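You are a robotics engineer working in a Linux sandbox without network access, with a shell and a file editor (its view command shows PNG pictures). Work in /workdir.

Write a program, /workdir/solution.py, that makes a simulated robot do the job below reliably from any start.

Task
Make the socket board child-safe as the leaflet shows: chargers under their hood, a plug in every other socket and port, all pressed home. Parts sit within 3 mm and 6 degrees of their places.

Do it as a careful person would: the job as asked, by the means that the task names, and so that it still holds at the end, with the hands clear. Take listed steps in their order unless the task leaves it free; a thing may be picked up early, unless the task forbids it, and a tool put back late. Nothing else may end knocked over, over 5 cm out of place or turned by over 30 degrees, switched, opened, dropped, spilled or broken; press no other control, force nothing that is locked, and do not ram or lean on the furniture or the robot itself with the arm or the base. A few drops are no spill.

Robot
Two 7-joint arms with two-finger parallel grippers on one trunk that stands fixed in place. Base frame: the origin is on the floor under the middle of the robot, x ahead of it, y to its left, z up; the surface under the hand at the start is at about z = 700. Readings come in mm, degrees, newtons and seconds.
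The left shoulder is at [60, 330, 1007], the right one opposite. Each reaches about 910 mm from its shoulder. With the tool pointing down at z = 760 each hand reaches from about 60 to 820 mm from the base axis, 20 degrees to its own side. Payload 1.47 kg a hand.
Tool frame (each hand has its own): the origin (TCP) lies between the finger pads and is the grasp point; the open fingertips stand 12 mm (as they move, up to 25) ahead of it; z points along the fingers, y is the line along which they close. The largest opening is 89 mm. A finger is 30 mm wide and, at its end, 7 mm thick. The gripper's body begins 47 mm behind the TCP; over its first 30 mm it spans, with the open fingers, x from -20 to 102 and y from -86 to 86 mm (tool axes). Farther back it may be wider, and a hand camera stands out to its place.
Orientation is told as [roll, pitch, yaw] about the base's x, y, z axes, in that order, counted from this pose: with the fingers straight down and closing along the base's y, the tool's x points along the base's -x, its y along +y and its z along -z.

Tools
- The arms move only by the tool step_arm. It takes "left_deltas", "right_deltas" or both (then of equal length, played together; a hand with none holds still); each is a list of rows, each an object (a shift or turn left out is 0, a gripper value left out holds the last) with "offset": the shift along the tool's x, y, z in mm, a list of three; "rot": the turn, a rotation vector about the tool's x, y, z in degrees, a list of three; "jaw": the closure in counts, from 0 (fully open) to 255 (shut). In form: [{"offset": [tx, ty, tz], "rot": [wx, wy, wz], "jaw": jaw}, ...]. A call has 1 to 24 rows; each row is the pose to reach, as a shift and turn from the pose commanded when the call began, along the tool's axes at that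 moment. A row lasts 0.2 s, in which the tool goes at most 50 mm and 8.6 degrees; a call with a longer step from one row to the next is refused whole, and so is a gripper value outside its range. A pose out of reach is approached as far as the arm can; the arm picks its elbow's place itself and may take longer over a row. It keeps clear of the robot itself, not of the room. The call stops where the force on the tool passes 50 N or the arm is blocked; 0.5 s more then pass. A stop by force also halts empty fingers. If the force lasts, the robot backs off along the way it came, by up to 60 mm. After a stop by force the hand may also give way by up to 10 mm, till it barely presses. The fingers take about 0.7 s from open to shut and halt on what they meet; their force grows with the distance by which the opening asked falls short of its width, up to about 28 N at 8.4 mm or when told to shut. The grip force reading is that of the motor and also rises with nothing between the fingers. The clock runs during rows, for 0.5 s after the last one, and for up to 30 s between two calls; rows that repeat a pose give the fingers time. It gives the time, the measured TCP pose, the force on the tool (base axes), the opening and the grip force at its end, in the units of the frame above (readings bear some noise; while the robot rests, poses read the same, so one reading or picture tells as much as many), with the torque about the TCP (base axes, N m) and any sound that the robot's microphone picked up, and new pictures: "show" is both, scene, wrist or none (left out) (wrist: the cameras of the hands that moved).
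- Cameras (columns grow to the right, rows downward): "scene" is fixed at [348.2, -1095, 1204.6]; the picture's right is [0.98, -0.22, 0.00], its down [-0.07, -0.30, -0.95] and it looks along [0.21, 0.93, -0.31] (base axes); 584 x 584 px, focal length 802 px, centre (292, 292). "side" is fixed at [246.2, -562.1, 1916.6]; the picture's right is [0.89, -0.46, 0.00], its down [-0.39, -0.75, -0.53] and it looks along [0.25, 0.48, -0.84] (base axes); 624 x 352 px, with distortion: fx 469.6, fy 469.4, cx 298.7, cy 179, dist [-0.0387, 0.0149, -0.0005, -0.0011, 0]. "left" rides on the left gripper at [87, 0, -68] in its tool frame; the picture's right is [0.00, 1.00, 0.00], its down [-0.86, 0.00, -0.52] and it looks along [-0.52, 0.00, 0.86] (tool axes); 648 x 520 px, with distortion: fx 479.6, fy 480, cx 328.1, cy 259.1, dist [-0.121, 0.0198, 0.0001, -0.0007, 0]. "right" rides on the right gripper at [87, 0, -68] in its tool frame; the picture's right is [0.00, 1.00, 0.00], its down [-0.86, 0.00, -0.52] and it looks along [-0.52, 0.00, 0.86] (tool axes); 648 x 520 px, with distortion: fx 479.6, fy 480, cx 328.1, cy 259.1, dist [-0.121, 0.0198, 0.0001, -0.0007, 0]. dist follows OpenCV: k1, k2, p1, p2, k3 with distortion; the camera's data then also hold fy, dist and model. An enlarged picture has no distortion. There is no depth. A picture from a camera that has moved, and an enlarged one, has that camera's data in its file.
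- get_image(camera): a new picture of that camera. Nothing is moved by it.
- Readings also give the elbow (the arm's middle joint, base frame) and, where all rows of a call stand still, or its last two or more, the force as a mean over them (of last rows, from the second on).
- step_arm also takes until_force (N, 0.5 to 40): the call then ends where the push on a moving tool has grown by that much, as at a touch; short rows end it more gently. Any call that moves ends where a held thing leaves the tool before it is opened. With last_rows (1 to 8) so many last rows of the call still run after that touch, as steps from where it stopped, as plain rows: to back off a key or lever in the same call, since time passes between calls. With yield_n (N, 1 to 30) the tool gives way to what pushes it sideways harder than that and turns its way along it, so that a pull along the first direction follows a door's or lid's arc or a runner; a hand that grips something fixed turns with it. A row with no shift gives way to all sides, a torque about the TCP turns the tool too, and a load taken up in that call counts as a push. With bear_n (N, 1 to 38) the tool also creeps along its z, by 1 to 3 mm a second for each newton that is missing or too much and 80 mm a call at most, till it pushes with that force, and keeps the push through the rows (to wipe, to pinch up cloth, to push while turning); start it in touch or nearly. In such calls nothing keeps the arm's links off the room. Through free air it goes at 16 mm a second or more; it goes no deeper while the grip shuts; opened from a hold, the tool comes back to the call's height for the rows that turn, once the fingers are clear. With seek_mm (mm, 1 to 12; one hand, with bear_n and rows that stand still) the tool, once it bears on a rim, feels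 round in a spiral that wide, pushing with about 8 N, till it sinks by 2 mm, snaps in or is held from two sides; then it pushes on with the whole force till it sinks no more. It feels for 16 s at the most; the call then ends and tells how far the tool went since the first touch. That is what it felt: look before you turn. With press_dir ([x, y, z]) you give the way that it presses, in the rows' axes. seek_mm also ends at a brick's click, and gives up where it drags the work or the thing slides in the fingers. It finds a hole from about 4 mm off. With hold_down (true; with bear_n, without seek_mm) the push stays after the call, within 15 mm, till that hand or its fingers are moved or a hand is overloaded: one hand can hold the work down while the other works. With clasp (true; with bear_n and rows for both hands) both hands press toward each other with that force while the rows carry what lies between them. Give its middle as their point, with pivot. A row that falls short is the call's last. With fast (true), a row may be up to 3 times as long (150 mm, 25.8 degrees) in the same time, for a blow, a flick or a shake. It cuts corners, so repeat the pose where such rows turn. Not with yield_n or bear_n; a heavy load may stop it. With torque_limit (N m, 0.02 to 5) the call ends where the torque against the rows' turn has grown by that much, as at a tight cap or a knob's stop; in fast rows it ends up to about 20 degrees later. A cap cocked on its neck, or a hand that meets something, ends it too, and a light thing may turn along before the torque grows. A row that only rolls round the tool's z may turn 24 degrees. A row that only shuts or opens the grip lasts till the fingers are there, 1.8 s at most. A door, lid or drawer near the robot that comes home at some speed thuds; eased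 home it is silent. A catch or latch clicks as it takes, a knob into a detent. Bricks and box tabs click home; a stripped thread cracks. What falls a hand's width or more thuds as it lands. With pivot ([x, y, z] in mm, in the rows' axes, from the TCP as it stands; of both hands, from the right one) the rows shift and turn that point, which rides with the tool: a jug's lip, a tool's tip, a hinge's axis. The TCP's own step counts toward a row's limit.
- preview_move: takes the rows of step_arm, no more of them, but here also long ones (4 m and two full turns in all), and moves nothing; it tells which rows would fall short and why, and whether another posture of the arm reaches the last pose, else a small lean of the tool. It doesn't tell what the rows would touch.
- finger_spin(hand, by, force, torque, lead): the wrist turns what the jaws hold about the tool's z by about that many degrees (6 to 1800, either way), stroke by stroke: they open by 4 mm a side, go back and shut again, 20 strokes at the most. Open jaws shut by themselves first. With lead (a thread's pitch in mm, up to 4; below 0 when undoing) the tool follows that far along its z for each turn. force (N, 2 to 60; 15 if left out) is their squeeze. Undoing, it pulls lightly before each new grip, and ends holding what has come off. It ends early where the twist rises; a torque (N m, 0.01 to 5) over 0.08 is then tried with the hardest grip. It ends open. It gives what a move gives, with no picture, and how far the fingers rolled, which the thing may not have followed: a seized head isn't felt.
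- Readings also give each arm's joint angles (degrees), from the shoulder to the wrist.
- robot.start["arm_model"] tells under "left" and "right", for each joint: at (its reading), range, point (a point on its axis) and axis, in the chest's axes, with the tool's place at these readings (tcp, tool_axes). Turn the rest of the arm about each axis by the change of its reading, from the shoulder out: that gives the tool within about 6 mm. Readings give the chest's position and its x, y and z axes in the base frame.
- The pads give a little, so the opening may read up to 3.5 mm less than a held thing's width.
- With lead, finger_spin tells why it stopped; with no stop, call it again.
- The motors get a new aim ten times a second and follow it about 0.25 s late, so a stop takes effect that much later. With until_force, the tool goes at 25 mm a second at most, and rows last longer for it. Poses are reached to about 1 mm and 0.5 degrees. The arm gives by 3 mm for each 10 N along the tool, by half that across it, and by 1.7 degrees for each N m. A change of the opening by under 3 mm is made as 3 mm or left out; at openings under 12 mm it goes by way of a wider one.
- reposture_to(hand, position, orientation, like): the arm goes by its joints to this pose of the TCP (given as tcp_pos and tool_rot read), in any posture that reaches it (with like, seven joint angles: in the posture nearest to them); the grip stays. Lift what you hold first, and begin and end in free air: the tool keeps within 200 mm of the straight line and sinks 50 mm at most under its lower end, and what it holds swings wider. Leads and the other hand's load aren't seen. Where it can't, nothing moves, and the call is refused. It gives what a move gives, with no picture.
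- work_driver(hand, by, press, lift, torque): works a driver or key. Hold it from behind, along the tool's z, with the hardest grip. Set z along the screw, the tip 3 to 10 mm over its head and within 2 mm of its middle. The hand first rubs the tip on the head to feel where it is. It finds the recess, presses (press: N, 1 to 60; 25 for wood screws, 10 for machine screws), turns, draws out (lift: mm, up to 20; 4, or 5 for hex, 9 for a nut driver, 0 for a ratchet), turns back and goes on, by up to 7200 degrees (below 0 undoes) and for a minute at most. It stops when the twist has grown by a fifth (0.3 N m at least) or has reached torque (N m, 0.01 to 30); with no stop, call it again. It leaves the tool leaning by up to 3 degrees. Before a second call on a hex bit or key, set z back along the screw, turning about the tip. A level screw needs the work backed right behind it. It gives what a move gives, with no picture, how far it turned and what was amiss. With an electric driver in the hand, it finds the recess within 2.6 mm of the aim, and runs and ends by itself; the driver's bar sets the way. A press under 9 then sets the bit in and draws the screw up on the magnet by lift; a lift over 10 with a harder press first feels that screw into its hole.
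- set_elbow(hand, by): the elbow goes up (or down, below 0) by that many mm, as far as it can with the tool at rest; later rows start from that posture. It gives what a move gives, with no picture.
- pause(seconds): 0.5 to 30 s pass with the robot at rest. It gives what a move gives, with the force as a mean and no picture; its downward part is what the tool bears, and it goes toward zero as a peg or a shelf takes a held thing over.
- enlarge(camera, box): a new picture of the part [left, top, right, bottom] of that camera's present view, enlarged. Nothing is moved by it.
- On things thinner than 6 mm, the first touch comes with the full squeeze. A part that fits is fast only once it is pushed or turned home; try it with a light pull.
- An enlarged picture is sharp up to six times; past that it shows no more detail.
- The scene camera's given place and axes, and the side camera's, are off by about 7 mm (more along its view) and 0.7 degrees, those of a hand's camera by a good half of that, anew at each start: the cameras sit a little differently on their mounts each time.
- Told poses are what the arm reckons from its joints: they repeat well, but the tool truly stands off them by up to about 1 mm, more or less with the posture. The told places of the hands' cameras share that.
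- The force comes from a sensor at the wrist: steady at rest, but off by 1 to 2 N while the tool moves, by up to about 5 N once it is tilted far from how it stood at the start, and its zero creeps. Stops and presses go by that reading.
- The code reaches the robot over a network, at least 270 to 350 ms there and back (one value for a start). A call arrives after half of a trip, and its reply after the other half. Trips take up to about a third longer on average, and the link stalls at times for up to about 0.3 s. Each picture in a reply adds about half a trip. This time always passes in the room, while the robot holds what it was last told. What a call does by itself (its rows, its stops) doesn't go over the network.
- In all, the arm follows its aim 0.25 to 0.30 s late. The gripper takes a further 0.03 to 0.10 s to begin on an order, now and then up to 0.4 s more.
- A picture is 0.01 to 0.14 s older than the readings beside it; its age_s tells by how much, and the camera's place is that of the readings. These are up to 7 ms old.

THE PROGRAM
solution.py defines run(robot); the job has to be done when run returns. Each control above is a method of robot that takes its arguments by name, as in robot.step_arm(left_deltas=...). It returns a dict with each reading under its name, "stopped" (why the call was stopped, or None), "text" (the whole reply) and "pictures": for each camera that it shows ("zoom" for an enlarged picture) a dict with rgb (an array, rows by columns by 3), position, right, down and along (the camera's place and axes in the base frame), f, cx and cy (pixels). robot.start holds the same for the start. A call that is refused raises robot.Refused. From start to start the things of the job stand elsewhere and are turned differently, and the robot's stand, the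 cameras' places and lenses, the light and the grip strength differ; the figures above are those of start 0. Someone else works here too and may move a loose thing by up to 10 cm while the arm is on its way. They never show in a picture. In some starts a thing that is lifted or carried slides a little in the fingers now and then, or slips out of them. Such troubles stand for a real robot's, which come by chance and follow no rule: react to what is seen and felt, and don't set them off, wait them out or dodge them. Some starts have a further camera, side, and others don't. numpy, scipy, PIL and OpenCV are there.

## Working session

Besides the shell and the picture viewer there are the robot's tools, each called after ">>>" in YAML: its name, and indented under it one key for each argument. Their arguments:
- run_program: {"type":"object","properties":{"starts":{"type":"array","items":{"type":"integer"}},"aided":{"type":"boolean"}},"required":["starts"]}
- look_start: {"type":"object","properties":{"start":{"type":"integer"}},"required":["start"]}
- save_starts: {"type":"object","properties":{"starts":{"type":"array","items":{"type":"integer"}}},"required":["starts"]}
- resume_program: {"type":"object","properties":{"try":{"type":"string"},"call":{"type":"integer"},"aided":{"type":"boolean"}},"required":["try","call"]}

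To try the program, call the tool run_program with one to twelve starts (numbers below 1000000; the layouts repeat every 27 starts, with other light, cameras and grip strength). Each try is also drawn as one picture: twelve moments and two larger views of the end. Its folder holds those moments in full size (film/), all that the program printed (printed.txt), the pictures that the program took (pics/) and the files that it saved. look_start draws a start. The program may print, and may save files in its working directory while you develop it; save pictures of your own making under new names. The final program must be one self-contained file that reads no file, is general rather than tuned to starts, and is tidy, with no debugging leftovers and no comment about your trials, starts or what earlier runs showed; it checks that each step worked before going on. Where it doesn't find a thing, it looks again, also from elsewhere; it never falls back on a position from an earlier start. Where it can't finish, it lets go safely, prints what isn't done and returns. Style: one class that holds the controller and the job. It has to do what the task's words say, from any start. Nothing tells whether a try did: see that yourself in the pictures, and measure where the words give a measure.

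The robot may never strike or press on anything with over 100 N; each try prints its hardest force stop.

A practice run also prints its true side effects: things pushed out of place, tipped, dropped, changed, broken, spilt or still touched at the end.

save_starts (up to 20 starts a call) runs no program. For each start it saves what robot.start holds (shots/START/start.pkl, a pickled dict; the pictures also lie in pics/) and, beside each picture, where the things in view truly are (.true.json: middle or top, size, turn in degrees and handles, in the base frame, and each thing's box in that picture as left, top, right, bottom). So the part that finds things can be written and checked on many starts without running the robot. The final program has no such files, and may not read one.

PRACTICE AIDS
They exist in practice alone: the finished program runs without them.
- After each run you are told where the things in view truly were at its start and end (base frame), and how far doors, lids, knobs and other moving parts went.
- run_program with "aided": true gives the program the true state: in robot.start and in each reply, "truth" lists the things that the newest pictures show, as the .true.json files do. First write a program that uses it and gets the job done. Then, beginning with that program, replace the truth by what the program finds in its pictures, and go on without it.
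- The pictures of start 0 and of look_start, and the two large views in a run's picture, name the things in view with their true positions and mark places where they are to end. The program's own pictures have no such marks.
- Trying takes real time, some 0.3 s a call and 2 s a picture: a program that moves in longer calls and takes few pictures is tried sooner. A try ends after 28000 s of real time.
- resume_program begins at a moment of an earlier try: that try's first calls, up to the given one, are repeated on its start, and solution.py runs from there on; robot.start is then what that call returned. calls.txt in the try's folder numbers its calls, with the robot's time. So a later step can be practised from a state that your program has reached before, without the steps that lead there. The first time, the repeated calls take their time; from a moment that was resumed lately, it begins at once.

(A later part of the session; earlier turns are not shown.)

```bash
cd /workdir; cat src/d_map.py src/e_plan.py
```

```text
# ---------------------------------------------------------------- the map of heights

def cells_of(points):
    return (points[..., :2] - MAP_CORNER) / CELL


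def disc(radius):
    size = 2 * int(round(radius / CELL)) + 1
    return cv2.getStructuringElement(cv2.MORPH_ELLIPSE, (size, size))


def heights_at(heights, points):
    cells = np.clip(cells_of(points) + 0.5, 0, np.array(heights.shape[::-1]) - 1).astype(np.intp)
    return heights[cells[..., 1], cells[..., 0]]


def stamp(heights, points):
    """Raises the map to the top of a convex thing."""
    cells = cells_of(points)
    low, high = np.maximum(cells.min(0).astype(int) - 1, 0), np.maximum(cells.max(0).astype(int) + 3, 0)
    window = heights[low[1]:high[1], low[0]:high[0]]
    if window.size:
        top = np.zeros_like(window)
        fill_hull(top, cells - low, float(points[:, 2].max()))
        np.maximum(window, top, out=window)


def find_leaflet(views, level):
    """The pose of the leaflet's foot line: pale paper beyond it, wood before and beside it."""
    half = LEAFLET_WIDTH / 2
    pattern = [(box_corners([-14, -half - 24, 0], [20, half + 24, 0]), -1.0),
               (box_corners([0, -half, 0], [20, half, 0]), 1.0)]
    found = []
    for view in views:
        paper = np.clip(np.minimum((view.blue - view.red + 0.25) / 0.15, (view.light + 0.5) / 0.2), -1, 1)
        beyond = on_level(view, np.dstack(np.meshgrid(*map(np.arange, paper.shape[::-1]))), level)[..., 0] > 750
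        found.append(best_match(view, level, [paper * beyond], [pattern], range(-15, 16)))
    return max(found, key=lambda match: match[1])[0]


def leaflet_points(leaflet, start=0.0, end=1.0):
    """Corners of the wedge under a part of the leaflet's slope, with what stands behind it."""
    half, (run, _, rise) = LEAFLET_WIDTH / 2 + 4, LEAFLET_SLOPE
    profile = np.array([[start * run - 4, 0, start * rise], [end * run - 4, 0, end * rise], [run + 40, 0, 0]])
    return apply(leaflet, np.vstack([profile + [0, side, 0] for side in (-half, half)]))


def map_ground(views, clears, level, leaflet):
    """Heights of what stays put: the table, the mat at this level, the racks and the leaflet."""
    wood = groove = False
    for view, clear in zip(views, clears):
        brown = np.uint8((view.blue - view.red < -0.33) & (view.blue < -0.2) & (view.blue > -0.75)) & clear
        size = int(32 / grain(view, on_level(view, view.centre, level))) | 1
        flanks = np.where(cv2.erode(brown, np.ones((3, 3))), view.light, np.float32(-3))
        sunk = cv2.morphologyEx(flanks, cv2.MORPH_CLOSE, np.ones((size, size))) - view.light
        wood |= from_above(view, brown, level) > 0
        groove |= from_above(view, np.uint8((sunk > 0.5) & (view.light < -0.8)) & brown, level + RACK_HEIGHT) > 0
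    wood = cv2.morphologyEx(np.uint8(wood), cv2.MORPH_OPEN, disc(12))
    count, labels, stats, _ = cv2.connectedComponentsWithStats(wood)
    large = 1 + np.flatnonzero(stats[1:, cv2.CC_STAT_AREA] > (150 / CELL) ** 2)
    mat = np.zeros_like(wood)
    fill_hull(mat, cv2.boxPoints(cv2.minAreaRect(np.argwhere(np.isin(labels, large))[:, ::-1])), 1)
    heights = np.float32(level - MAT_HEIGHT * (1 - mat))
    groove = cv2.morphologyEx(np.uint8(groove) & cv2.erode(mat, disc(10)), cv2.MORPH_OPEN, np.ones((2, 5)))
    groove = cv2.morphologyEx(groove, cv2.MORPH_CLOSE, np.ones((1, int(50 / CELL))))
    groove = cv2.morphologyEx(groove, cv2.MORPH_OPEN, np.ones((1, int(70 / CELL))))
    heights[cv2.dilate(groove, np.ones((int(2 * RAIL_WIDTH / CELL) + 1, 5))) > 0] = level + RACK_HEIGHT
    for start in np.arange(0, 1, 0.04):
        stamp(heights, leaflet_points(leaflet, start, start + 0.04))
    rows = np.flatnonzero(mat.any(1))
    beside = np.maximum(rows[0] - np.arange(len(mat)), np.arange(len(mat)) - rows[-1])[:, None] * CELL
    return np.maximum(heights, np.float32(np.select([beside > 240, beside > 160], [level + 280, level + 40]))), mat


def margins_of(heights):
    """The map widened a little for the fingers and more for the rest of the hand."""
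    return SimpleNamespace(bare=heights, near=cv2.dilate(heights, disc(2)), far=cv2.dilate(heights, disc(9)))


def headroom(heights, frames, points):
    """The least height of these points over the map, at each pose."""
    placed = apply(frames, points)
    return (placed[..., 2] - heights_at(heights, placed)).min(-1)


def prop_up(heights, kind, frame):
    """Raises the map round a part that stands clear of it: something unseen bears that part."""
    points = apply(frame, kind.points)
    if (points[:, 2] - heights_at(heights, points)).min() > 2.5:
        base = min(apply(frame, piece.points)[:, 2].min() for piece in kind.pieces if not piece.pin)
        reach = kind.radius + 10
        stamp(heights, lattice([-reach, reach], [-reach, reach], [base]) + middle_of(kind, frame) * [1, 1, 0])
    return heights


def near_mat(mat, place):
    """Whether a place is on the mat, just beside it or on the table before it."""
    left, top, width, height = cv2.boundingRect(mat)
    x, y = cells_of(place)
    return left - 280 / CELL < x < left + width and top - 170 / CELL < y < top + height + 170 / CELL


def rough_pose(kind, views, clears, place):
    """A first pose of a part seen from high above, and how well its colour fills that outline and stops there."""
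    reach = place + lattice([-12, 12], [-12, 12], [0])
    seeing = [(view, clear) for view, clear in zip(views, clears) if sample(clear, project(view, reach)).all()]
    seeing = sorted(seeing, key=lambda pair: np.linalg.norm(pair[0].camera[:3, 3] - place))[:3]
    if not seeing:
        return placed(kind, np.eye(3), place), 0.0
    patches = [patch_of(view, kind, clear, place, kind.radius / 20) for view, clear in seeing]
    frame = candidates(kind, patches, place)[0]
    frame, _ = fit_part(kind, frame, patches, [8, 8, 5, 2, 2, 15], reaches=(4, 2))
    return frame, contrast_of(kind, frame, patches)
# ---------------------------------------------------------------- grasps and plans

SPARE_GAP, APPROACH, DROP, REGRASP_COST, MOST_PITCH = 9.0, 36.0, 6.0, 4.0, 46.0


def grasps_on(kind, index, axis, firm):
    """Tool poses in the part's frame that pinch one piece, with their widths and costs."""
    piece = kind.pieces[index]
    centre, width = piece.frame[:3, 3], 2 * piece.half[axis]
    outlines = [apply(other.frame, box_edges(-other.half, other.half, 2.0)) - centre for other in kind.pieces]
    wider = [points for points in outlines if abs(points[:, axis]).max() > width / 2 + 0.3]
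    flat = np.maximum(piece.half - [piece.round, piece.round, piece.edge], 0.5) * (np.arange(3) != axis)
    face = lattice(*(np.linspace(-half, half, 13 if half else 1) for half in flat))
    tip = tip_reach(width)
    for sign, angle in itertools.product((1, -1), np.arange(0, 360, 7.5)):
        closing = sign * np.eye(3)[axis]
        ahead = about(axis, angle) @ np.eye(3)[(axis + 1) % 3]
        rotation = np.column_stack([np.cross(closing, ahead), closing, ahead])
        on_face, blocking = face @ rotation, np.vstack(wider + [np.zeros((0, 3))]) @ rotation
        nearest = (np.vstack(outlines) @ ahead).min()
        for aside in (0, -6, 6, -12, 12):
            in_way = blocking[abs(blocking[:, 0] - aside) < FINGER_HALF + 1.5, 2]
            deepest = min(in_way.min(initial=np.inf) - 1.6, on_face[:, 2].max() + 2, nearest + 32)
            for lead in deepest - np.array([0, 3, 7, 12]):
                touched = (abs(on_face[:, 0] - aside) < FINGER_HALF - 1) & (on_face[:, 2] < lead - 1)
                if touched.sum() < 8:
                    continue
                contact, bite = face[touched].mean(0) + centre, lead - on_face[touched, 2].min()
                span = np.sqrt(face[touched].var(0).sum())
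                if span < 2.2 or bite < 4:
                    continue
                cost = (3.2 / span) ** 2 + (4 / bite) ** 2 + abs(aside) / 15 + (0.0 if firm else 0.7)
                cost += (np.linalg.norm(contact - kind.middle) / 14 / span) ** 2
                pitch = angle_between(ahead, -UP)
                press = (pitch / 24) ** 2 + (np.linalg.norm(contact[:2]) / 5) ** 2
                yield (pose(centre + rotation @ [aside, 0, lead - tip], rotation), contact, width, cost,
                       press if firm and pitch < MOST_PITCH else np.inf)


@lru_cache(maxsize=None)
def grasps_of(name):
    kind = next(kind for kind in LEAFLET_ORDER if kind.name == name)
    columns = zip(*(grasp for grip in kind.grips for grasp in grasps_on(kind, *grip)))
    return SimpleNamespace(**dict(zip(("tool", "contact", "width", "cost", "press"), map(np.array, columns))))


def backed(tools, distance):
    return tools @ pose([0, 0, -distance])


def room_cost(margins, tools, widths, skew=0.0):
    """How tight it is for the hand to come to these poses and to shut or open there; infinite if it can't."""
    cost = np.full(len(tools), np.inf)
    for width in np.unique(widths):
        gap = opening_for(width, skew)
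        tips = np.vstack([finger_points(width), finger_points(gap)])
        chosen = np.flatnonzero((widths == width) & (tools[:, 2, 2] < -0.3))
        chosen = chosen[headroom(margins.near, tools[chosen], tips) > 0.6]
        body = np.minimum(headroom(margins.far, tools[chosen], body_points(gap)),
                          headroom(margins.far, backed(tools[chosen], APPROACH), body_points(gap)))
        way_in = np.min([headroom(margins.near, backed(tools[chosen], share * APPROACH), tips)
                         for share in (0.0, 0.5, 1.0)], axis=0)
        cost[chosen] = np.where((body > 5) & (way_in > 0.6), 5 / np.maximum(body, 5) + 1 / np.maximum(way_in, 1), np.inf)
    return cost


def reach_cost(arm, tools):
    """A quick measure of how hard these tool poses are for an arm; infinite if they are out of reach."""
    span = stretch(arm, tools)
    homeward = (arm.shoulder - tools[..., :3, 3]) * [1, 1, 0]
    from_limit = angle_between(tools[..., :3, 0] * [1, 1, 0], homeward)
    tilt = angle_between(tools[..., :3, 2], -UP)
    across = np.maximum(-np.sign(arm.shoulder[1]) * tools[..., 1, 3], 0)
    cost = (np.maximum(span - EASY_STRETCH, 0) / 12 + (tilt / 55) ** 2 + (across / 180) ** 2
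            + (np.maximum(45 - from_limit, 0) / 15) ** 2)
    return np.where((span < FULL_STRETCH - 1) & (span > 230) & (from_limit > 18) & (across < 270), cost, np.inf)


def within_reach(arm, tool, lift):
    """Whether the arm has a good posture at this pose and on the way to it."""
    postures = (posture(arm, way) for way in (tool, backed(tool, APPROACH), shifted(tool, UP * lift)))
    return all(found is not None and found.cost < 7 for found in postures)


def skewed(kind, frame, skew):
    """A part's pose, turned about the vertical through its middle."""
    return placed(kind, about(2, skew) @ frame[:3, :3], middle_of(kind, frame))


def opening_for(width, skew=0.0):
    return min(width + SPARE_GAP + 0.5 * abs(skew), FULL_GAP)


def outline_of(kind, step):
    return np.vstack([apply(piece.frame, box_edges(-piece.half, piece.half, step)) for piece in kind.pieces])


def free_spots(kind, frame, margins, mat, level):
    """Roomy places on the mat for a part, far apart, and the mask of where it may lie."""
    free = np.uint8(mat & (margins.bare < level + 1))
    room = cv2.distanceTransform(free, cv2.DIST_L2, 3) * CELL
    grid = lattice(np.arange(450, 830, 20), np.arange(-560, 561, 20), [level])
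    home = middle_of(kind, frame) * [1, 1, 0] + UP * level
    worth = (np.minimum(heights_at(room, grid), kind.radius + 60) - 0.1 * abs(grid[:, 0] - 620)
             - 0.05 * np.linalg.norm(grid - home, axis=1))
    spots = [home] if heights_at(room, home) > 0.6 * kind.radius + 14 else []
    for spot in grid[np.argsort(-worth)]:
        if len(spots) < 6 and heights_at(room, spot) > 0.6 * kind.radius + 14 and all(
                np.linalg.norm(spot - other) > 100 for other in spots):
            spots.append(spot)
    return spots, cv2.erode(free, disc(10))


def stations(kind, spots, safe):
    """For each way of resting, the poses in which a part could be set down on these spots."""
    for way in kind.ways:
        frames = np.array([placed(kind, about(2, yaw) @ way.rotation, spot + UP * (way.depth + 0.5))
                           for spot in spots for yaw in range(0, 360, 30)]).reshape(-1, 4, 4)
        frames = frames[heights_at(safe, apply(frames, outline_of(kind, 10.0))).all(-1)]
        if len(frames):
            yield way, frames


def tried_before(tools, tried):
    """A surcharge on the tool poses that are like those that have led to a setback."""
    return sum(6.0 * ((angle_between(tools[:, :3, 2], other[:3, 2]) < 10)
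                      & (angle_between(tools[:, :3, 1], other[:3, 1]) < 10)) for other in tried)


def plan(arms, kind, frame, seats, margins, mat, level, tried):
    """The next carry that brings a part into a seat, or to a rest from which a new grasp leads on; or None.

    seats maps their numbers to their poses; the far ones go first. A skewed grasp turns the part about the
    vertical as the fingers shut.
    """
    grasps = grasps_of(kind.name)

    def hold_costs(frames, room):
        cost = np.full((len(frames), len(arms), len(room)), np.inf, np.float32)
        chosen = np.flatnonzero(np.isfinite(room))
        for i, arm in enumerate(arms.values()):
            cost[:, i, chosen] = reach_cost(arm, frames[:, None] @ grasps.tool[chosen]) + room[chosen]
        return cost

    def pick_costs(skew):
        start = skewed(kind, frame, skew)
        room = room_cost(margins, start @ grasps.tool, grasps.width, skew) + tried_before(start @ grasps.tool, tried)
        return hold_costs(start[None], room + grasps.cost + (2 + abs(skew) / 10 if skew else 0))[0]

    def station_costs(frames, rock, around):
        """The costs of leaving the part there, if need be from a little higher, and of taking it again."""
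        room = room_cost(around, frames[0] @ grasps.tool, grasps.width)
        raised = room_cost(around, shifted(frames[0], UP * DROP) @ grasps.tool, grasps.width) if rock > 15 else np.inf
        return hold_costs(frames, np.minimum(room, raised + 2) + 12 / rock), hold_costs(frames, room)

    def choose(skews):
        picks, unchecked = np.array([pick_costs(skew) for skew in skews]), set(range(len(numbers), len(ends)))
        for _ in range(120):
            values = np.where(np.arange(len(ends)) < len(numbers), 0, np.inf).astype(np.float32)
            for _ in range(4 * len(takes[:1])):
                onward = (puts + values[:, None, None]).min(0) + np.float32(grasps.cost + REGRASP_COST)
                values[len(numbers):] = (takes + onward).min((1, 2))
            total = puts + values[:, None, None] + picks.min(0)
            end, side, grasp = np.unravel_index(np.argmin(total), total.shape)
            if not np.isfinite(total[end, side, grasp]):
                return None
            hand, skew, tool = list(arms)[side], np.argmin(picks[:, side, grasp]), grasps.tool[grasp]
            alike = angle_between(np.swapaxes(grasps.tool[:, :3, :3], 1, 2), tool[:3, :3].T).max(1) < 1
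            if end in unchecked:
                unchecked.remove(end)
                rest = end - len(numbers)
                puts[end:end + 1], takes[rest:rest + 1] = station_costs(ends[end:end + 1], rocks[rest], margins)
            elif not within_reach(arms[hand], skewed(kind, frame, skews[skew]) @ tool, 40):
                picks[skew, side, alike] = np.inf
            elif not within_reach(arms[hand], ends[end] @ tool, 40):
                puts[end, side, alike] = np.inf
            else:
                seated = end < len(numbers)
                drop = 0 if seated or np.isfinite(takes[end - len(numbers), side, grasp]) else DROP
                return SimpleNamespace(hand=hand, grasp=tool, contact=grasps.contact[grasp], width=grasps.width[grasp],
                                       skew=skews[skew], end=shifted(ends[end], UP * drop), rough=False,
                                       seat=numbers[end] if seated else None, cost=total[end, side, grasp])
        return None

    numbers = [number for number in seats for _ in kind.twins]
    ends = np.array([seat @ twin for seat in seats.values() for twin in kind.twins])
    nearness = 0.015 * (ends[:, 0, 3].max() - ends[:, 0, 3])
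    puts = np.concatenate([hold_costs(end[None], room_cost(margins, end @ grasps.tool, grasps.width) + grasps.press + near)
                           for end, near in zip(ends, nearness)])
    takes, rocks = puts[:0], []
    direct = choose([0])
    if direct is not None and direct.cost < 9:
        return direct
    flat = margins_of(np.full((8, 8), level, np.float32))
    for way, frames in stations(kind, *free_spots(kind, frame, margins, mat, level)):
        ends, puts, takes = map(np.concatenate, zip((ends, puts, takes), (frames, *station_costs(frames, way.rock, flat))))
        rocks += [way.rock] * len(frames)
    return choose([0, -10, 10, -20, 20, -30, 30]) or direct


def rough_pinches(kind, frame, margins, tried):
    """Costs, tool poses and widths of pinches that fit round a part in a tight spot, however it lies."""
    points, middle = apply(frame, outline_of(kind, 2.0)), middle_of(kind, frame)
    lean, aside = lattice([0, -15, 15, -30, 30, -45, 45], np.arange(-15, 16, 2.5)).T
    for heading in range(0, 360, 5):
        level = pose(middle, about(2, heading) @ FINGERS_DOWN)
        across = apply(inverse(level), points)[:, 1]
        width = float(np.ceil(np.ptp(across)))
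        if width > FULL_GAP - SPARE_GAP:
            continue
        tools = level @ pose(np.column_stack([aside, np.full(len(aside), (across.max() + across.min()) / 2), 0 * aside]),
                             about(1, lean)) @ pose([0, 0, -tip_reach(width)])
        tips = np.vstack([finger_points(gap) for gap in (width, opening_for(width))])
        sink = np.minimum(headroom(margins.near, tools, tips) - 1, middle[2] - points[:, 2].min())
        tools = shifted(tools, -np.outer(sink, UP))
        held = apply(inverse(tools), points)
        covered = (abs(held[..., 0]) < FINGER_HALF - 1) & (held[..., 2] < tip_reach(width) - 1)
        squareness = abs(level[:3, 1] @ frame[:3, :3]).max()
        cost = (room_cost(margins, tools, np.full(len(tools), width)) + 0.5 / (covered.mean(1) + 1e-3)
                + 8 * (1 - squareness) + tried_before(tools, tried))
        yield from ((cost[i], tools[i], width) for i in np.flatnonzero(cost < 30))


def channel_pinches(kind, frame, board, tried):
    """The like for a part that lies in the channel between the strips, into which the fingers just fit."""
    points = apply(inverse(board) @ frame, kind.points)
    (x, y, _), width = (points.min(0) + points.max(0)) / 2, float(np.ceil(np.ptp(points[:, 0])))
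    if abs(x) < 180 and abs(y) < 12 and points[:, 2].min() < -15 and width < FULL_GAP - SPARE_GAP:
        for lean, yaw in lattice([0, -8, 8, -16, 16], [90, 270]):
            rise = 1.5 + (opening_for(width) / 2 + FINGER_THICK) * abs(np.sin(np.radians(lean)))
            tips = board @ pose([x, 0, rise - CHANNEL_DEPTH], about(1, lean) @ about(2, yaw) @ FINGERS_DOWN)
            tool = backed(tips, tip_reach(width))
            yield 5 + abs(lean) / 4 + float(np.sum(tried_before(tool[None], tried))), tool, width


def plan_clearing(arms, kind, frame, board, margins, mat, level, tried):
    """A rough carry that takes a part out of a tight spot and leaves it in the open; or None."""
    pinches = [*rough_pinches(kind, frame, margins, tried), *channel_pinches(kind, frame, board, tried)]
    pinches = [(cost + reach_cost(arm, tool), hand, tool, width) for cost, tool, width in pinches
               for hand, arm in arms.items()]
    spots = [spot for spot in free_spots(kind, frame, margins, mat, level)[0]
             if np.linalg.norm((spot - middle_of(kind, frame))[:2]) > 30]
    for cost, hand, tool, width in sorted((pinch for pinch in pinches if pinch[0] < 30), key=lambda pinch: pinch[0])[:200]:
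        grasp = inverse(frame) @ tool
        lowest = min(apply(frame, kind.points)[:, 2].min(), apply(tool, finger_points(width))[:, 2].min())
        for spot in spots if within_reach(arms[hand], tool, 40) else ():
            end = placed(kind, frame[:3, :3], spot + UP * (middle_of(kind, frame)[2] - lowest + 1))
            if np.isfinite(room_cost(margins, (end @ grasp)[None], np.array([width]))[0]) and within_reach(
                    arms[hand], end @ grasp, 40):
                return SimpleNamespace(hand=hand, grasp=grasp, contact=kind.middle, width=width, skew=0, end=end,
                                       rough=True, seat=None, cost=cost)
    return None


# ---------------------------------------------------------------- viewpoints and paths

def camera_poses(mount, target, distance, slants):
    """Tool poses from which the camera has the target a little above its middle, from all round."""
    slant, bearing, roll = lattice(slants, range(0, 360, 30), range(0, 360, 30)).T
    sight = about(2, bearing) @ about(1, 180 - slant)
    cameras = pose(target - distance * sight[:, :, 2], sight @ about(2, roll) @ about(0, -7))
    return cameras @ inverse(mount)


def viewpoint(arm, tool, mount, target, distance, radius, margins, seen_from):
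    """The handiest pose for a slanting look at a target from a new side, or None."""
    tools = camera_poses(mount, target, distance, (14, 26, 36, 46))
    sights = unit((tools @ mount)[:, :3, 3] - target)
    cost = reach_cost(arm, tools) + (np.maximum(34 - angle_between(sights, UP), 0) / 12) ** 2
    cost += np.linalg.norm(tools[:, :3, 3] - tool[:3, 3], axis=1) / 400 + angle_between(tools[:, :3, 0], tool[:3, 0]) / 150
    for sight in seen_from:
        cost += (np.maximum(50 - angle_between(sights, sight), 0) / 9) ** 2
    line = target + sights[:, None] * np.linspace(radius, distance, 30)[:, None]
    cost += 3 * (line[..., 2] - 0.6 * radius < heights_at(margins.far, line)).any(1)
    outline = np.vstack([finger_points(FULL_GAP), body_points(FULL_GAP)])
    cost[headroom(margins.far, tools, outline) < 25] = np.inf
    for i in np.argsort(cost)[:40]:
        found = posture(arm, tools[i]) if np.isfinite(cost[i]) else None
        if found is not None and found.cost < 4 and found.joints[1] > 5:
            return tools[i]
    return None


def spin_of(arm, tool, joints):
    """A tool's lean and spin, the spin counted in the turn of the wrist that these joint angles have."""
    lean, spin = lean_and_spin(tool[:3, :3])
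    reach = tool[:3, 3] - arm.shoulder
    rough = np.degrees(np.arctan2(reach[1], reach[0])) + 180 - joints[6] * arm.signs[6]
    return lean, rough + wrap(spin - rough)


def sweep(arm, start, start_joints, end, end_joints):
    """Poses from one tool pose to another, in an arc round the shoulder and not across the wrist's limit."""
    ends = []
    for tool, joints in ((start, start_joints), (end, end_joints)):
        x, y, z = backed(tool, WRIST_TO_TCP[2])[:3, 3] - arm.shoulder
        lean, spin = spin_of(arm, tool, joints)
        ends.append([np.hypot(x, y), np.arctan2(y, x), z, spin, *lean])
    steps = np.linspace(*ends, 61)
    radius, heading, z, spin = steps.T[:4]
    flange = arm.shoulder + np.column_stack([radius * np.cos(heading), radius * np.sin(heading), z])
    return backed(pose(flange, tool_rotation(steps[:, 4:], spin)), -WRIST_TO_TCP[2])


def over_obstacles(path, outline, heights):
    """A path raised, and if need be bent toward the robot, so that the outline stays over the map."""
    options = []
    for pull in (0, 70, 140, 220):
        bent = shifted(path, np.outer(np.sin(np.linspace(0, np.pi, len(path))), [-pull, 0, 0]))
        need = maximum_filter1d(np.maximum(-headroom(heights, bent, outline), 0), 5)
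        lift = np.minimum(np.maximum.accumulate(need), np.maximum.accumulate(need[::-1])[::-1])
        options.append((lift.max() + 0.3 * pull, shifted(bent, np.outer(lift, UP))))
    return min(options, key=lambda option: option[0])[1]


def in_rows(path, step=44.0):
    """Evenly spaced poses along a path, after its first, no farther apart than a row may go."""
    rotations = Rotation.from_matrix(path[:, :3, :3])
    turns = np.degrees((rotations[:-1].inv() * rotations[1:]).magnitude())
    effort = np.maximum(np.linalg.norm(np.diff(path[:, :3, 3], axis=0), axis=1) / step, turns / 7.8) + 1e-6
    effort = np.append(0, np.cumsum(effort))
    stops = np.linspace(0, effort[-1], int(effort[-1]) + 2)[1:]
    return pose(np.column_stack([np.interp(stops, effort, values) for values in path[:, :3, 3].T]),
                Slerp(effort, rotations)(stops).as_matrix())


def rows_of(origin, poses):
    return [{"offset": step[:3, 3].tolist(), "rot": rotvec_of(step[:3, :3]).tolist()} for step in inverse(origin) @ poses]
```

```bash
cd /workdir; cat src/f_job.py
```

```text
# ---------------------------------------------------------------- the job

HANDS = ("left", "right")
SIDE = {"left": 1.0, "right": -1.0}
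SURVEYS = [[(690, 480), (690, 260), (690, 50)], [(560, 420), (760, 380), (740, 120), (500, 100)]]
REST = np.array([505.0, 585.0, TABLE_LEVEL + 400])
LIFT, HOVER = 40.0, 5.0
ANYWHERE, NEARBY, IN_PLACE = (20, 20, 5, 1, 1, 5), (5, 5, 1.5, 0.3, 0.3, 1.5), (0.4, 0.4, 0.2, 0.05, 0.05, 0.1)
ARM_GIVE, SIDE_GIVE, OUTWARD_GIVE = 0.7, 0.35, 0.3


class SocketBoardJob:
    """Drives both arms and does the job. A step that did not work raises RuntimeError and is tried anew."""

    def __init__(self, robot):
        self.robot = robot
        self.reading = robot.start
        self.lens = {hand: robot.start["pictures"][hand] for hand in HANDS}
        self.arms = {hand: arm_of(robot.start, hand) for hand in HANDS}
        self.bias = {hand: np.zeros(3) for hand in HANDS}
        self.told_mount = {hand: inverse(self.tool(hand)) @ told_frame(self.lens[hand]) for hand in HANDS}
        self.mount = dict(self.told_mount)
        self.white = {hand: np.ones(3) for hand in HANDS}
        self.active = None
        self.level = TABLE_LEVEL + MAT_HEIGHT
        self.ground = np.full((MAP_SIZE[::-1] / CELL).astype(int), self.level + 60, np.float32)
        self.ground[:, int((840 - MAP_CORNER[0]) / CELL):] = self.level + LEAFLET_SLOPE[2]
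        self.board = self.leaflet = self.mat = self.held = self.attempt = None
        self.loose, self.setbacks = [], []
        self.astray = False
        self.seated = {kind.name: {} for kind in LEAFLET_ORDER}

    # ------------------------------------------------------------ readings and moves

    def tool(self, hand):
        rotation = Rotation.from_euler("xyz", self.reading[f"{hand}_tool_rot"], degrees=True).as_matrix()
        return pose(self.reading[f"{hand}_tcp_pos"] + self.bias[hand], rotation @ FINGERS_DOWN)

    def joints(self, hand):
        return np.array(self.reading[f"{hand}_joint angles"])

    def gap(self, hand):
        return self.reading[f"{hand}_finger_gap"]

    def force(self, hand):
        return np.array(self.reading[f"{hand}_wrist_force"])

    def holds(self, hand):
        return self.held is not None and self.held.hand == hand

    def play(self, hand, poses, gap=None, **options):
        """Takes the tool through poses that lie at most one row apart; false if it was stopped."""
        origin = self.tool(hand)
        for first in range(0, len(poses), 24):
            chunk = poses[first:first + 24]
            rows = rows_of(origin, chunk)
            if gap is not None:
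                rows[min(2, len(rows) - 1)]["jaw"] = int(round(255 * (1 - min(gap / FULL_GAP, 1))))
            self.reading = self.robot.step_arm(**{f"{hand}_deltas": rows}, **options)
            origin = chunk[-1]
            if self.reading["stopped"]:
                return False
        return True

    def glide(self, hand, target, step=44.0, **options):
        """Goes straight to a pose nearby."""
        return self.play(hand, in_rows(np.array([self.tool(hand), target]), step), **options)

    def set_gap(self, hand, gap):
        self.play(hand, self.tool(hand)[None], gap)

    def route(self, hand, target, goal, gap=None):
        """Poses, a row apart, that lead to a target over whatever stands in the way, and no higher."""
        widest = float(np.ceil(max(self.gap(hand), gap or 0)))
        outline = [finger_points(widest), body_points(widest)]
        if self.holds(hand):
            outline.append(apply(self.held.frame, self.held.kind.points[::4]))
        heights = cv2.dilate(np.maximum(self.heights(), self.level + BOARD_HEIGHT + 8), disc(22)) + 16
        start = self.tool(hand)
        path = over_obstacles(sweep(self.arms[hand], start, self.joints(hand), target, goal.joints),
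                              np.vstack(outline), heights)
        legs = [np.array([start, path[0]]), path, np.array([path[-1], target])]
        return np.concatenate([in_rows(leg) for leg in legs if len(leg) > 2 or apart(*leg)[0] > 1])

    def follow_route(self, hand, poses, gap):
        """Plays a route, each stretch after a preview; false if the arm could not follow it."""
        for stage in np.array_split(poses, len(poses) // 22 + 1):
            preview = self.robot.preview_move(**{f"{hand}_deltas": rows_of(self.tool(hand), stage)})
            if "every row is in reach" not in preview["text"]:
                return False
            if not self.play(hand, stage, gap):
                raise RuntimeError(f"the move was stopped: {self.reading['stopped']}")
        distance, angle = apart(self.tool(hand), poses[-1])
        return distance < 5 and angle < 2.5

    def straighten(self, hand):
        """Brings an arm to rest at its side, where it is easily put into a plain posture."""
        rest = pose(REST * [1, SIDE[hand], 1], tool_rotation(np.zeros(3), 180))
        plain = posture(self.arms[hand], rest)
        for _ in range(3):
            self.play(hand, self.route(hand, rest, plain))
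            if abs(self.joints(hand) - plain.joints).max() > 60:
                self.reading = self.robot.set_elbow(hand=hand, by=300)
            if abs(self.joints(hand) - plain.joints).max() < 25:
                return
            try:
                self.reading = self.robot.reposture_to(hand=hand, position=rest[:3, 3].tolist(), orientation=[0, 0, 180],
                                                       like=plain.joints.tolist())
                return
            except self.robot.Refused:
                self.glide(hand, shifted(self.tool(hand), -UP * 40))
        raise RuntimeError("the arm finds no way to its rest")

    def travel(self, hand, target, gap=None):
        """Goes to a pose anywhere over the table, by way of the rest if the arm is or would get twisted."""
        self.activate(hand)
        arm = self.arms[hand]
        goal = posture(arm, target)
        if goal is None:
            raise RuntimeError("the pose is out of reach")
        twisted = abs(self.joints(hand)[1]) > 25 and abs(self.joints(hand)[2]) > 95
        if twisted or not self.follow_route(hand, self.route(hand, target, goal, gap), gap):
            self.straighten(hand)
            if not self.follow_route(hand, self.route(hand, target, goal, gap), gap):
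                raise RuntimeError("the arm does not get to the pose")
        if elbow_lean(arm, self.joints(hand)) > goal.lean + 22:
            self.reading = self.robot.set_elbow(hand=hand, by=150)

    def activate(self, hand):
        """Lets one arm work at a time: the other goes to rest at its side."""
        if self.active not in (None, hand):
            self.straighten(self.active)
        self.active = hand

    # ------------------------------------------------------------ looking

    def look(self, hand, points=None):
        """A view from a hand's camera: whole, or enlarged round these points."""
        lens, mount = self.lens[hand], self.mount[hand]
        if points is None:
            picture = self.robot.get_image(camera=hand)["pictures"][hand]
        else:
            size = np.array(lens["rgb"].shape[1::-1])
            pixels = project(SimpleNamespace(camera=self.tool(hand) @ mount, f=lens["f"],
                                             centre=np.array([lens["cx"], lens["cy"]])), points)
            low, high = np.clip(pixels.min(0), 0, size), np.clip(pixels.max(0), 0, size)
            half = size / 2 * np.clip(((high - low) / size).max(), 1 / 6, 0.99)
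            centre = np.clip((low + high) / 2, half, size - half)
            box = np.concatenate([centre - half, centre + half]).astype(int).tolist()
            picture = self.robot.enlarge(camera=hand, box=box)["pictures"]["zoom"]
        view = view_of(picture, hand, self.told_mount[hand], self.gap(hand))
        return develop(view, mount, self.bias[hand], self.white[hand])

    def look_at(self, hand, kind, frame, margin):
        grown = kind.points[::3] + margin * unit(kind.points[::3] - kind.middle)
        return self.look(hand, apply(frame, grown))

    def look_from_above(self, hand, x, y):
        camera = pose([x - 15, y, self.level + 555], about(2, -90) @ about(0, 182))
        self.travel(hand, camera @ inverse(self.mount[hand]), FULL_GAP)
        return self.look(hand)

    def go_to_see(self, hands, target, distance, radius, seen_from, but=None):
        """Brings a camera to look at a target from a side that is not among those given, and adds that side."""
        margins = margins_of(self.heights(but))
        for hand, scale in itertools.product(hands, (1.0, 1.35)):
            tool = viewpoint(self.arms[hand], self.tool(hand), self.mount[hand], target, scale * distance, radius,
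                             margins, seen_from)
            if tool is not None:
                self.travel(hand, tool, FULL_GAP)
                seen_from.append(unit((tool @ self.mount[hand])[:3, 3] - target))
                return hand
        raise RuntimeError("there is no place to look from")

    def hands_for(self, place):
        """Both hands, the handier one for this place first."""
        return sorted(HANDS, key=lambda hand: -SIDE[hand] * place[1] - 80 * (hand == self.active))

    def things(self, but=None):
        """The kind and the pose of each part that is on the board or lies about."""
        on_board = [(kind, self.board @ frame) for kind in LEAFLET_ORDER for frame in self.seated[kind.name].values()]
        return on_board + [(item.kind, item.frame) for item in self.loose if item is not but]

    def heights(self, but=None):
        heights = self.ground.copy()
        for piece in BOARD_PIECES if self.board is not None else ():
            stamp(heights, apply(self.board, piece.points))
        for kind, frame in self.things(but):
            for piece in kind.pieces:
                stamp(heights, apply(frame, piece.points))
        return heights

    def clear_for(self, view, kind, but=None, pad_too=False):
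        """The part of a view in which only the part that is sought can have its colour."""
        clear = view.clear.copy()
        paint(clear, view, leaflet_points(self.leaflet), 0)
        if kind is THREE_PIN or kind is HOOD and not pad_too:
            piece = BOARD_PIECES[3 if kind is THREE_PIN else 2]
            paint(clear, view, apply(self.board, piece.points + np.sign(piece.points - piece.frame[:3, 3])), 0)
        for other, frame in self.things(but):
            if other is kind:
                paint_pieces(clear, view, kind.pieces, frame, 0)
        return clear

    # ------------------------------------------------------------ finding the board and the parts

    def track_board(self, view, spread=NEARBY, in_front=()):
        """Updates the board's pose from a view and gives the fit; None if the board isn't seen where it was."""
        unhidden = view.clear.copy()
        held = [(self.held.kind, view.tool @ self.held.frame)] if self.holds(view.hand) else []
        tall = [(kind, frame) for kind, frame in self.things() if kind in (CHARGER, HOOD)]
        for kind, frame in [*held, *in_front, *tall]:
            paint_pieces(unhidden, view, kind.pieces, frame, 0)
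        unhidden = cv2.erode(unhidden, np.ones((5, 5)))
        clear, plugs = np.ones_like(unhidden), []
        for kind, frame in self.things():
            paint_pieces(clear, view, kind.pieces, frame, 0)
        clear = cv2.erode(clear, np.ones((5, 5))) & unhidden
        for kind in (THREE_PIN, TWO_PIN, PORT_PLUG):
            seats = [seat for seat in self.seated[kind.name].values()
                     if sample(view.inside, project(view, apply(self.board @ seat, kind.points[::9]))).any()]
            plugs += itertools.product([kind], seats, [tinted(view, kind, unhidden)] if seats else [])
        best = fit_board(view, self.board, spread, clear, plugs, (2.5, 1.2, 0.6))
        for offset in lattice([0, -14, 14], [0, -14, 14], [0])[:9 if spread is ANYWHERE else 1]:
            if best.share < 0.8:
                wide = fit_board(view, self.board @ pose(offset), spread, clear, plugs, (12, 8, 4, 2, 1, 0.6))
                best = wide if wide.share > best.share + 0.1 and wide.count > 40 else best
        if best.share < 0.6 or best.count < (120 if spread is ANYWHERE else 12):
            return best if best.tried < 25 and spread is not ANYWHERE else None
        self.board = best.frame
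        return best

    def spot_board(self, view):
        """Looks for the board anywhere in a view from above."""
        before, guess = self.board, guess_board(view, self.level + BOARD_HEIGHT)
        for self.board in (guess, guess @ pose(rotation=about(2, 180))):
            fit = self.track_board(view, ANYWHERE)
            if fit is not None:
                return fit
        self.board = before
        return None

    def find_board(self, hands):
        for hand, (x, y) in itertools.product(hands, ((620, 40), (520, 120), (700, 180), (560, -120))):
            fit = self.spot_board(self.look_from_above(hand, x, y * SIDE[hand]))
            if fit is not None:
                return fit
        raise RuntimeError("the board is not to be seen")

    def calibrate_camera(self, hand, overview):
        """Finds how this hand's camera truly sits, from views of the board."""
        matches, seen_from = [(self.spot_board(overview) or self.find_board([hand])).lines], []
        self.white[hand] = white_of(matches[0].view, self.board)
        for _ in range(14):
            self.go_to_see([hand], self.board[:3, 3], 310, 30, seen_from)
            del seen_from[:-5]
            before = self.board
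            fit = self.track_board(self.look(hand), ANYWHERE) or self.find_board([hand])
            matches = matches + [fit.lines] if apart(before, self.board)[0] < 30 else [fit.lines]
            if len(matches) >= 5:
                mount, board, share = calibrate(matches[-5:], self.board, self.told_mount[hand])
                self.note("calibrated", share * 100)
                if share > 0.85:
                    self.mount[hand], self.board = mount, board
                    return
        raise RuntimeError("the camera could not be calibrated")

    def first_survey(self):
        """Calibrates both cameras, maps what stays put and lists the parts."""
        views = []
        for hand in HANDS:
            own = [self.look_from_above(hand, x, y * SIDE[hand]) for x, y in SURVEYS[0]]
            before = self.board
            self.calibrate_camera(hand, own[-1])
            if before is not None and apart(before, self.board)[0] < 6:
                self.bias[hand] = before[:3, 3] - self.board[:3, 3]
                self.board = shifted(self.board, self.bias[hand])
            views += [develop(view, self.mount[hand], self.bias[hand], self.white[hand]) for view in own]
        self.level = self.board[2, 3] - BOARD_HEIGHT
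        self.leaflet = find_leaflet([views[2], views[5]], self.level)
        clears = [view.clear.copy() for view in views]
        for view, clear in zip(views, clears):
            paint_pieces(clear, view, BOARD_PIECES, self.board, 0)
            paint(clear, view, leaflet_points(self.leaflet), 0)
        self.ground, self.mat = map_ground(views, clears, self.level, self.leaflet)
        self.list_parts(views)

    def survey(self, places):
        """Looks over the whole top anew."""
        views = []
        for hand in self.hands_for(np.zeros(3)):
            views += [self.look_from_above(hand, x, y * SIDE[hand]) for x, y in places]
            self.track_board(views[-1], ANYWHERE) or self.find_board([hand])
        self.list_parts(views)

    def list_parts(self, views):
        """Replaces the list of loose parts by those that the views show, as many as seats are free."""
        self.loose, self.astray = [], False
        for kind in (THREE_PIN, TWO_PIN, PORT_PLUG, HOOD, CHARGER):
            clears = [self.clear_for(view, kind, pad_too=not self.free_seats(CHARGER)) for view in views]
            taken = [(middle_of(other, frame), other.radius) for other, frame in self.things() if kind is CHARGER]
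            found = []
            for _, place in sorted((blob for view, clear in zip(views, clears)
                                    for blob in blobs(view, kind, clear, self.level + 25)), key=lambda blob: -blob[0]):
                if near_mat(self.mat, place) and all(np.linalg.norm((place - other)[:2]) > 0.9 * radius
                                                     for other, radius in taken):
                    taken.append((place, kind.radius))
                    found.append(rough_pose(kind, views, clears, place))
            found = [(SimpleNamespace(kind=kind, frame=frame), contrast) for frame, contrast in found if contrast > 0.45]
            found.sort(key=lambda entry: 0.15 * len(self.setbacks_of(entry[0])) - entry[1])
            self.loose += [item for item, _ in found[:len(self.free_seats(kind))]]

    def setbacks_of(self, item):
        """The attempts that failed on a part where it lies now."""
        return [attempt for attempt in self.setbacks if attempt.kind is item.kind
                and np.linalg.norm(attempt.place - middle_of(item.kind, item.frame)) < 12]

    def free_seats(self, kind):
        return {number: self.board @ seat for number, seat in enumerate(kind.seats)
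                if number not in self.seated[kind.name]}
```

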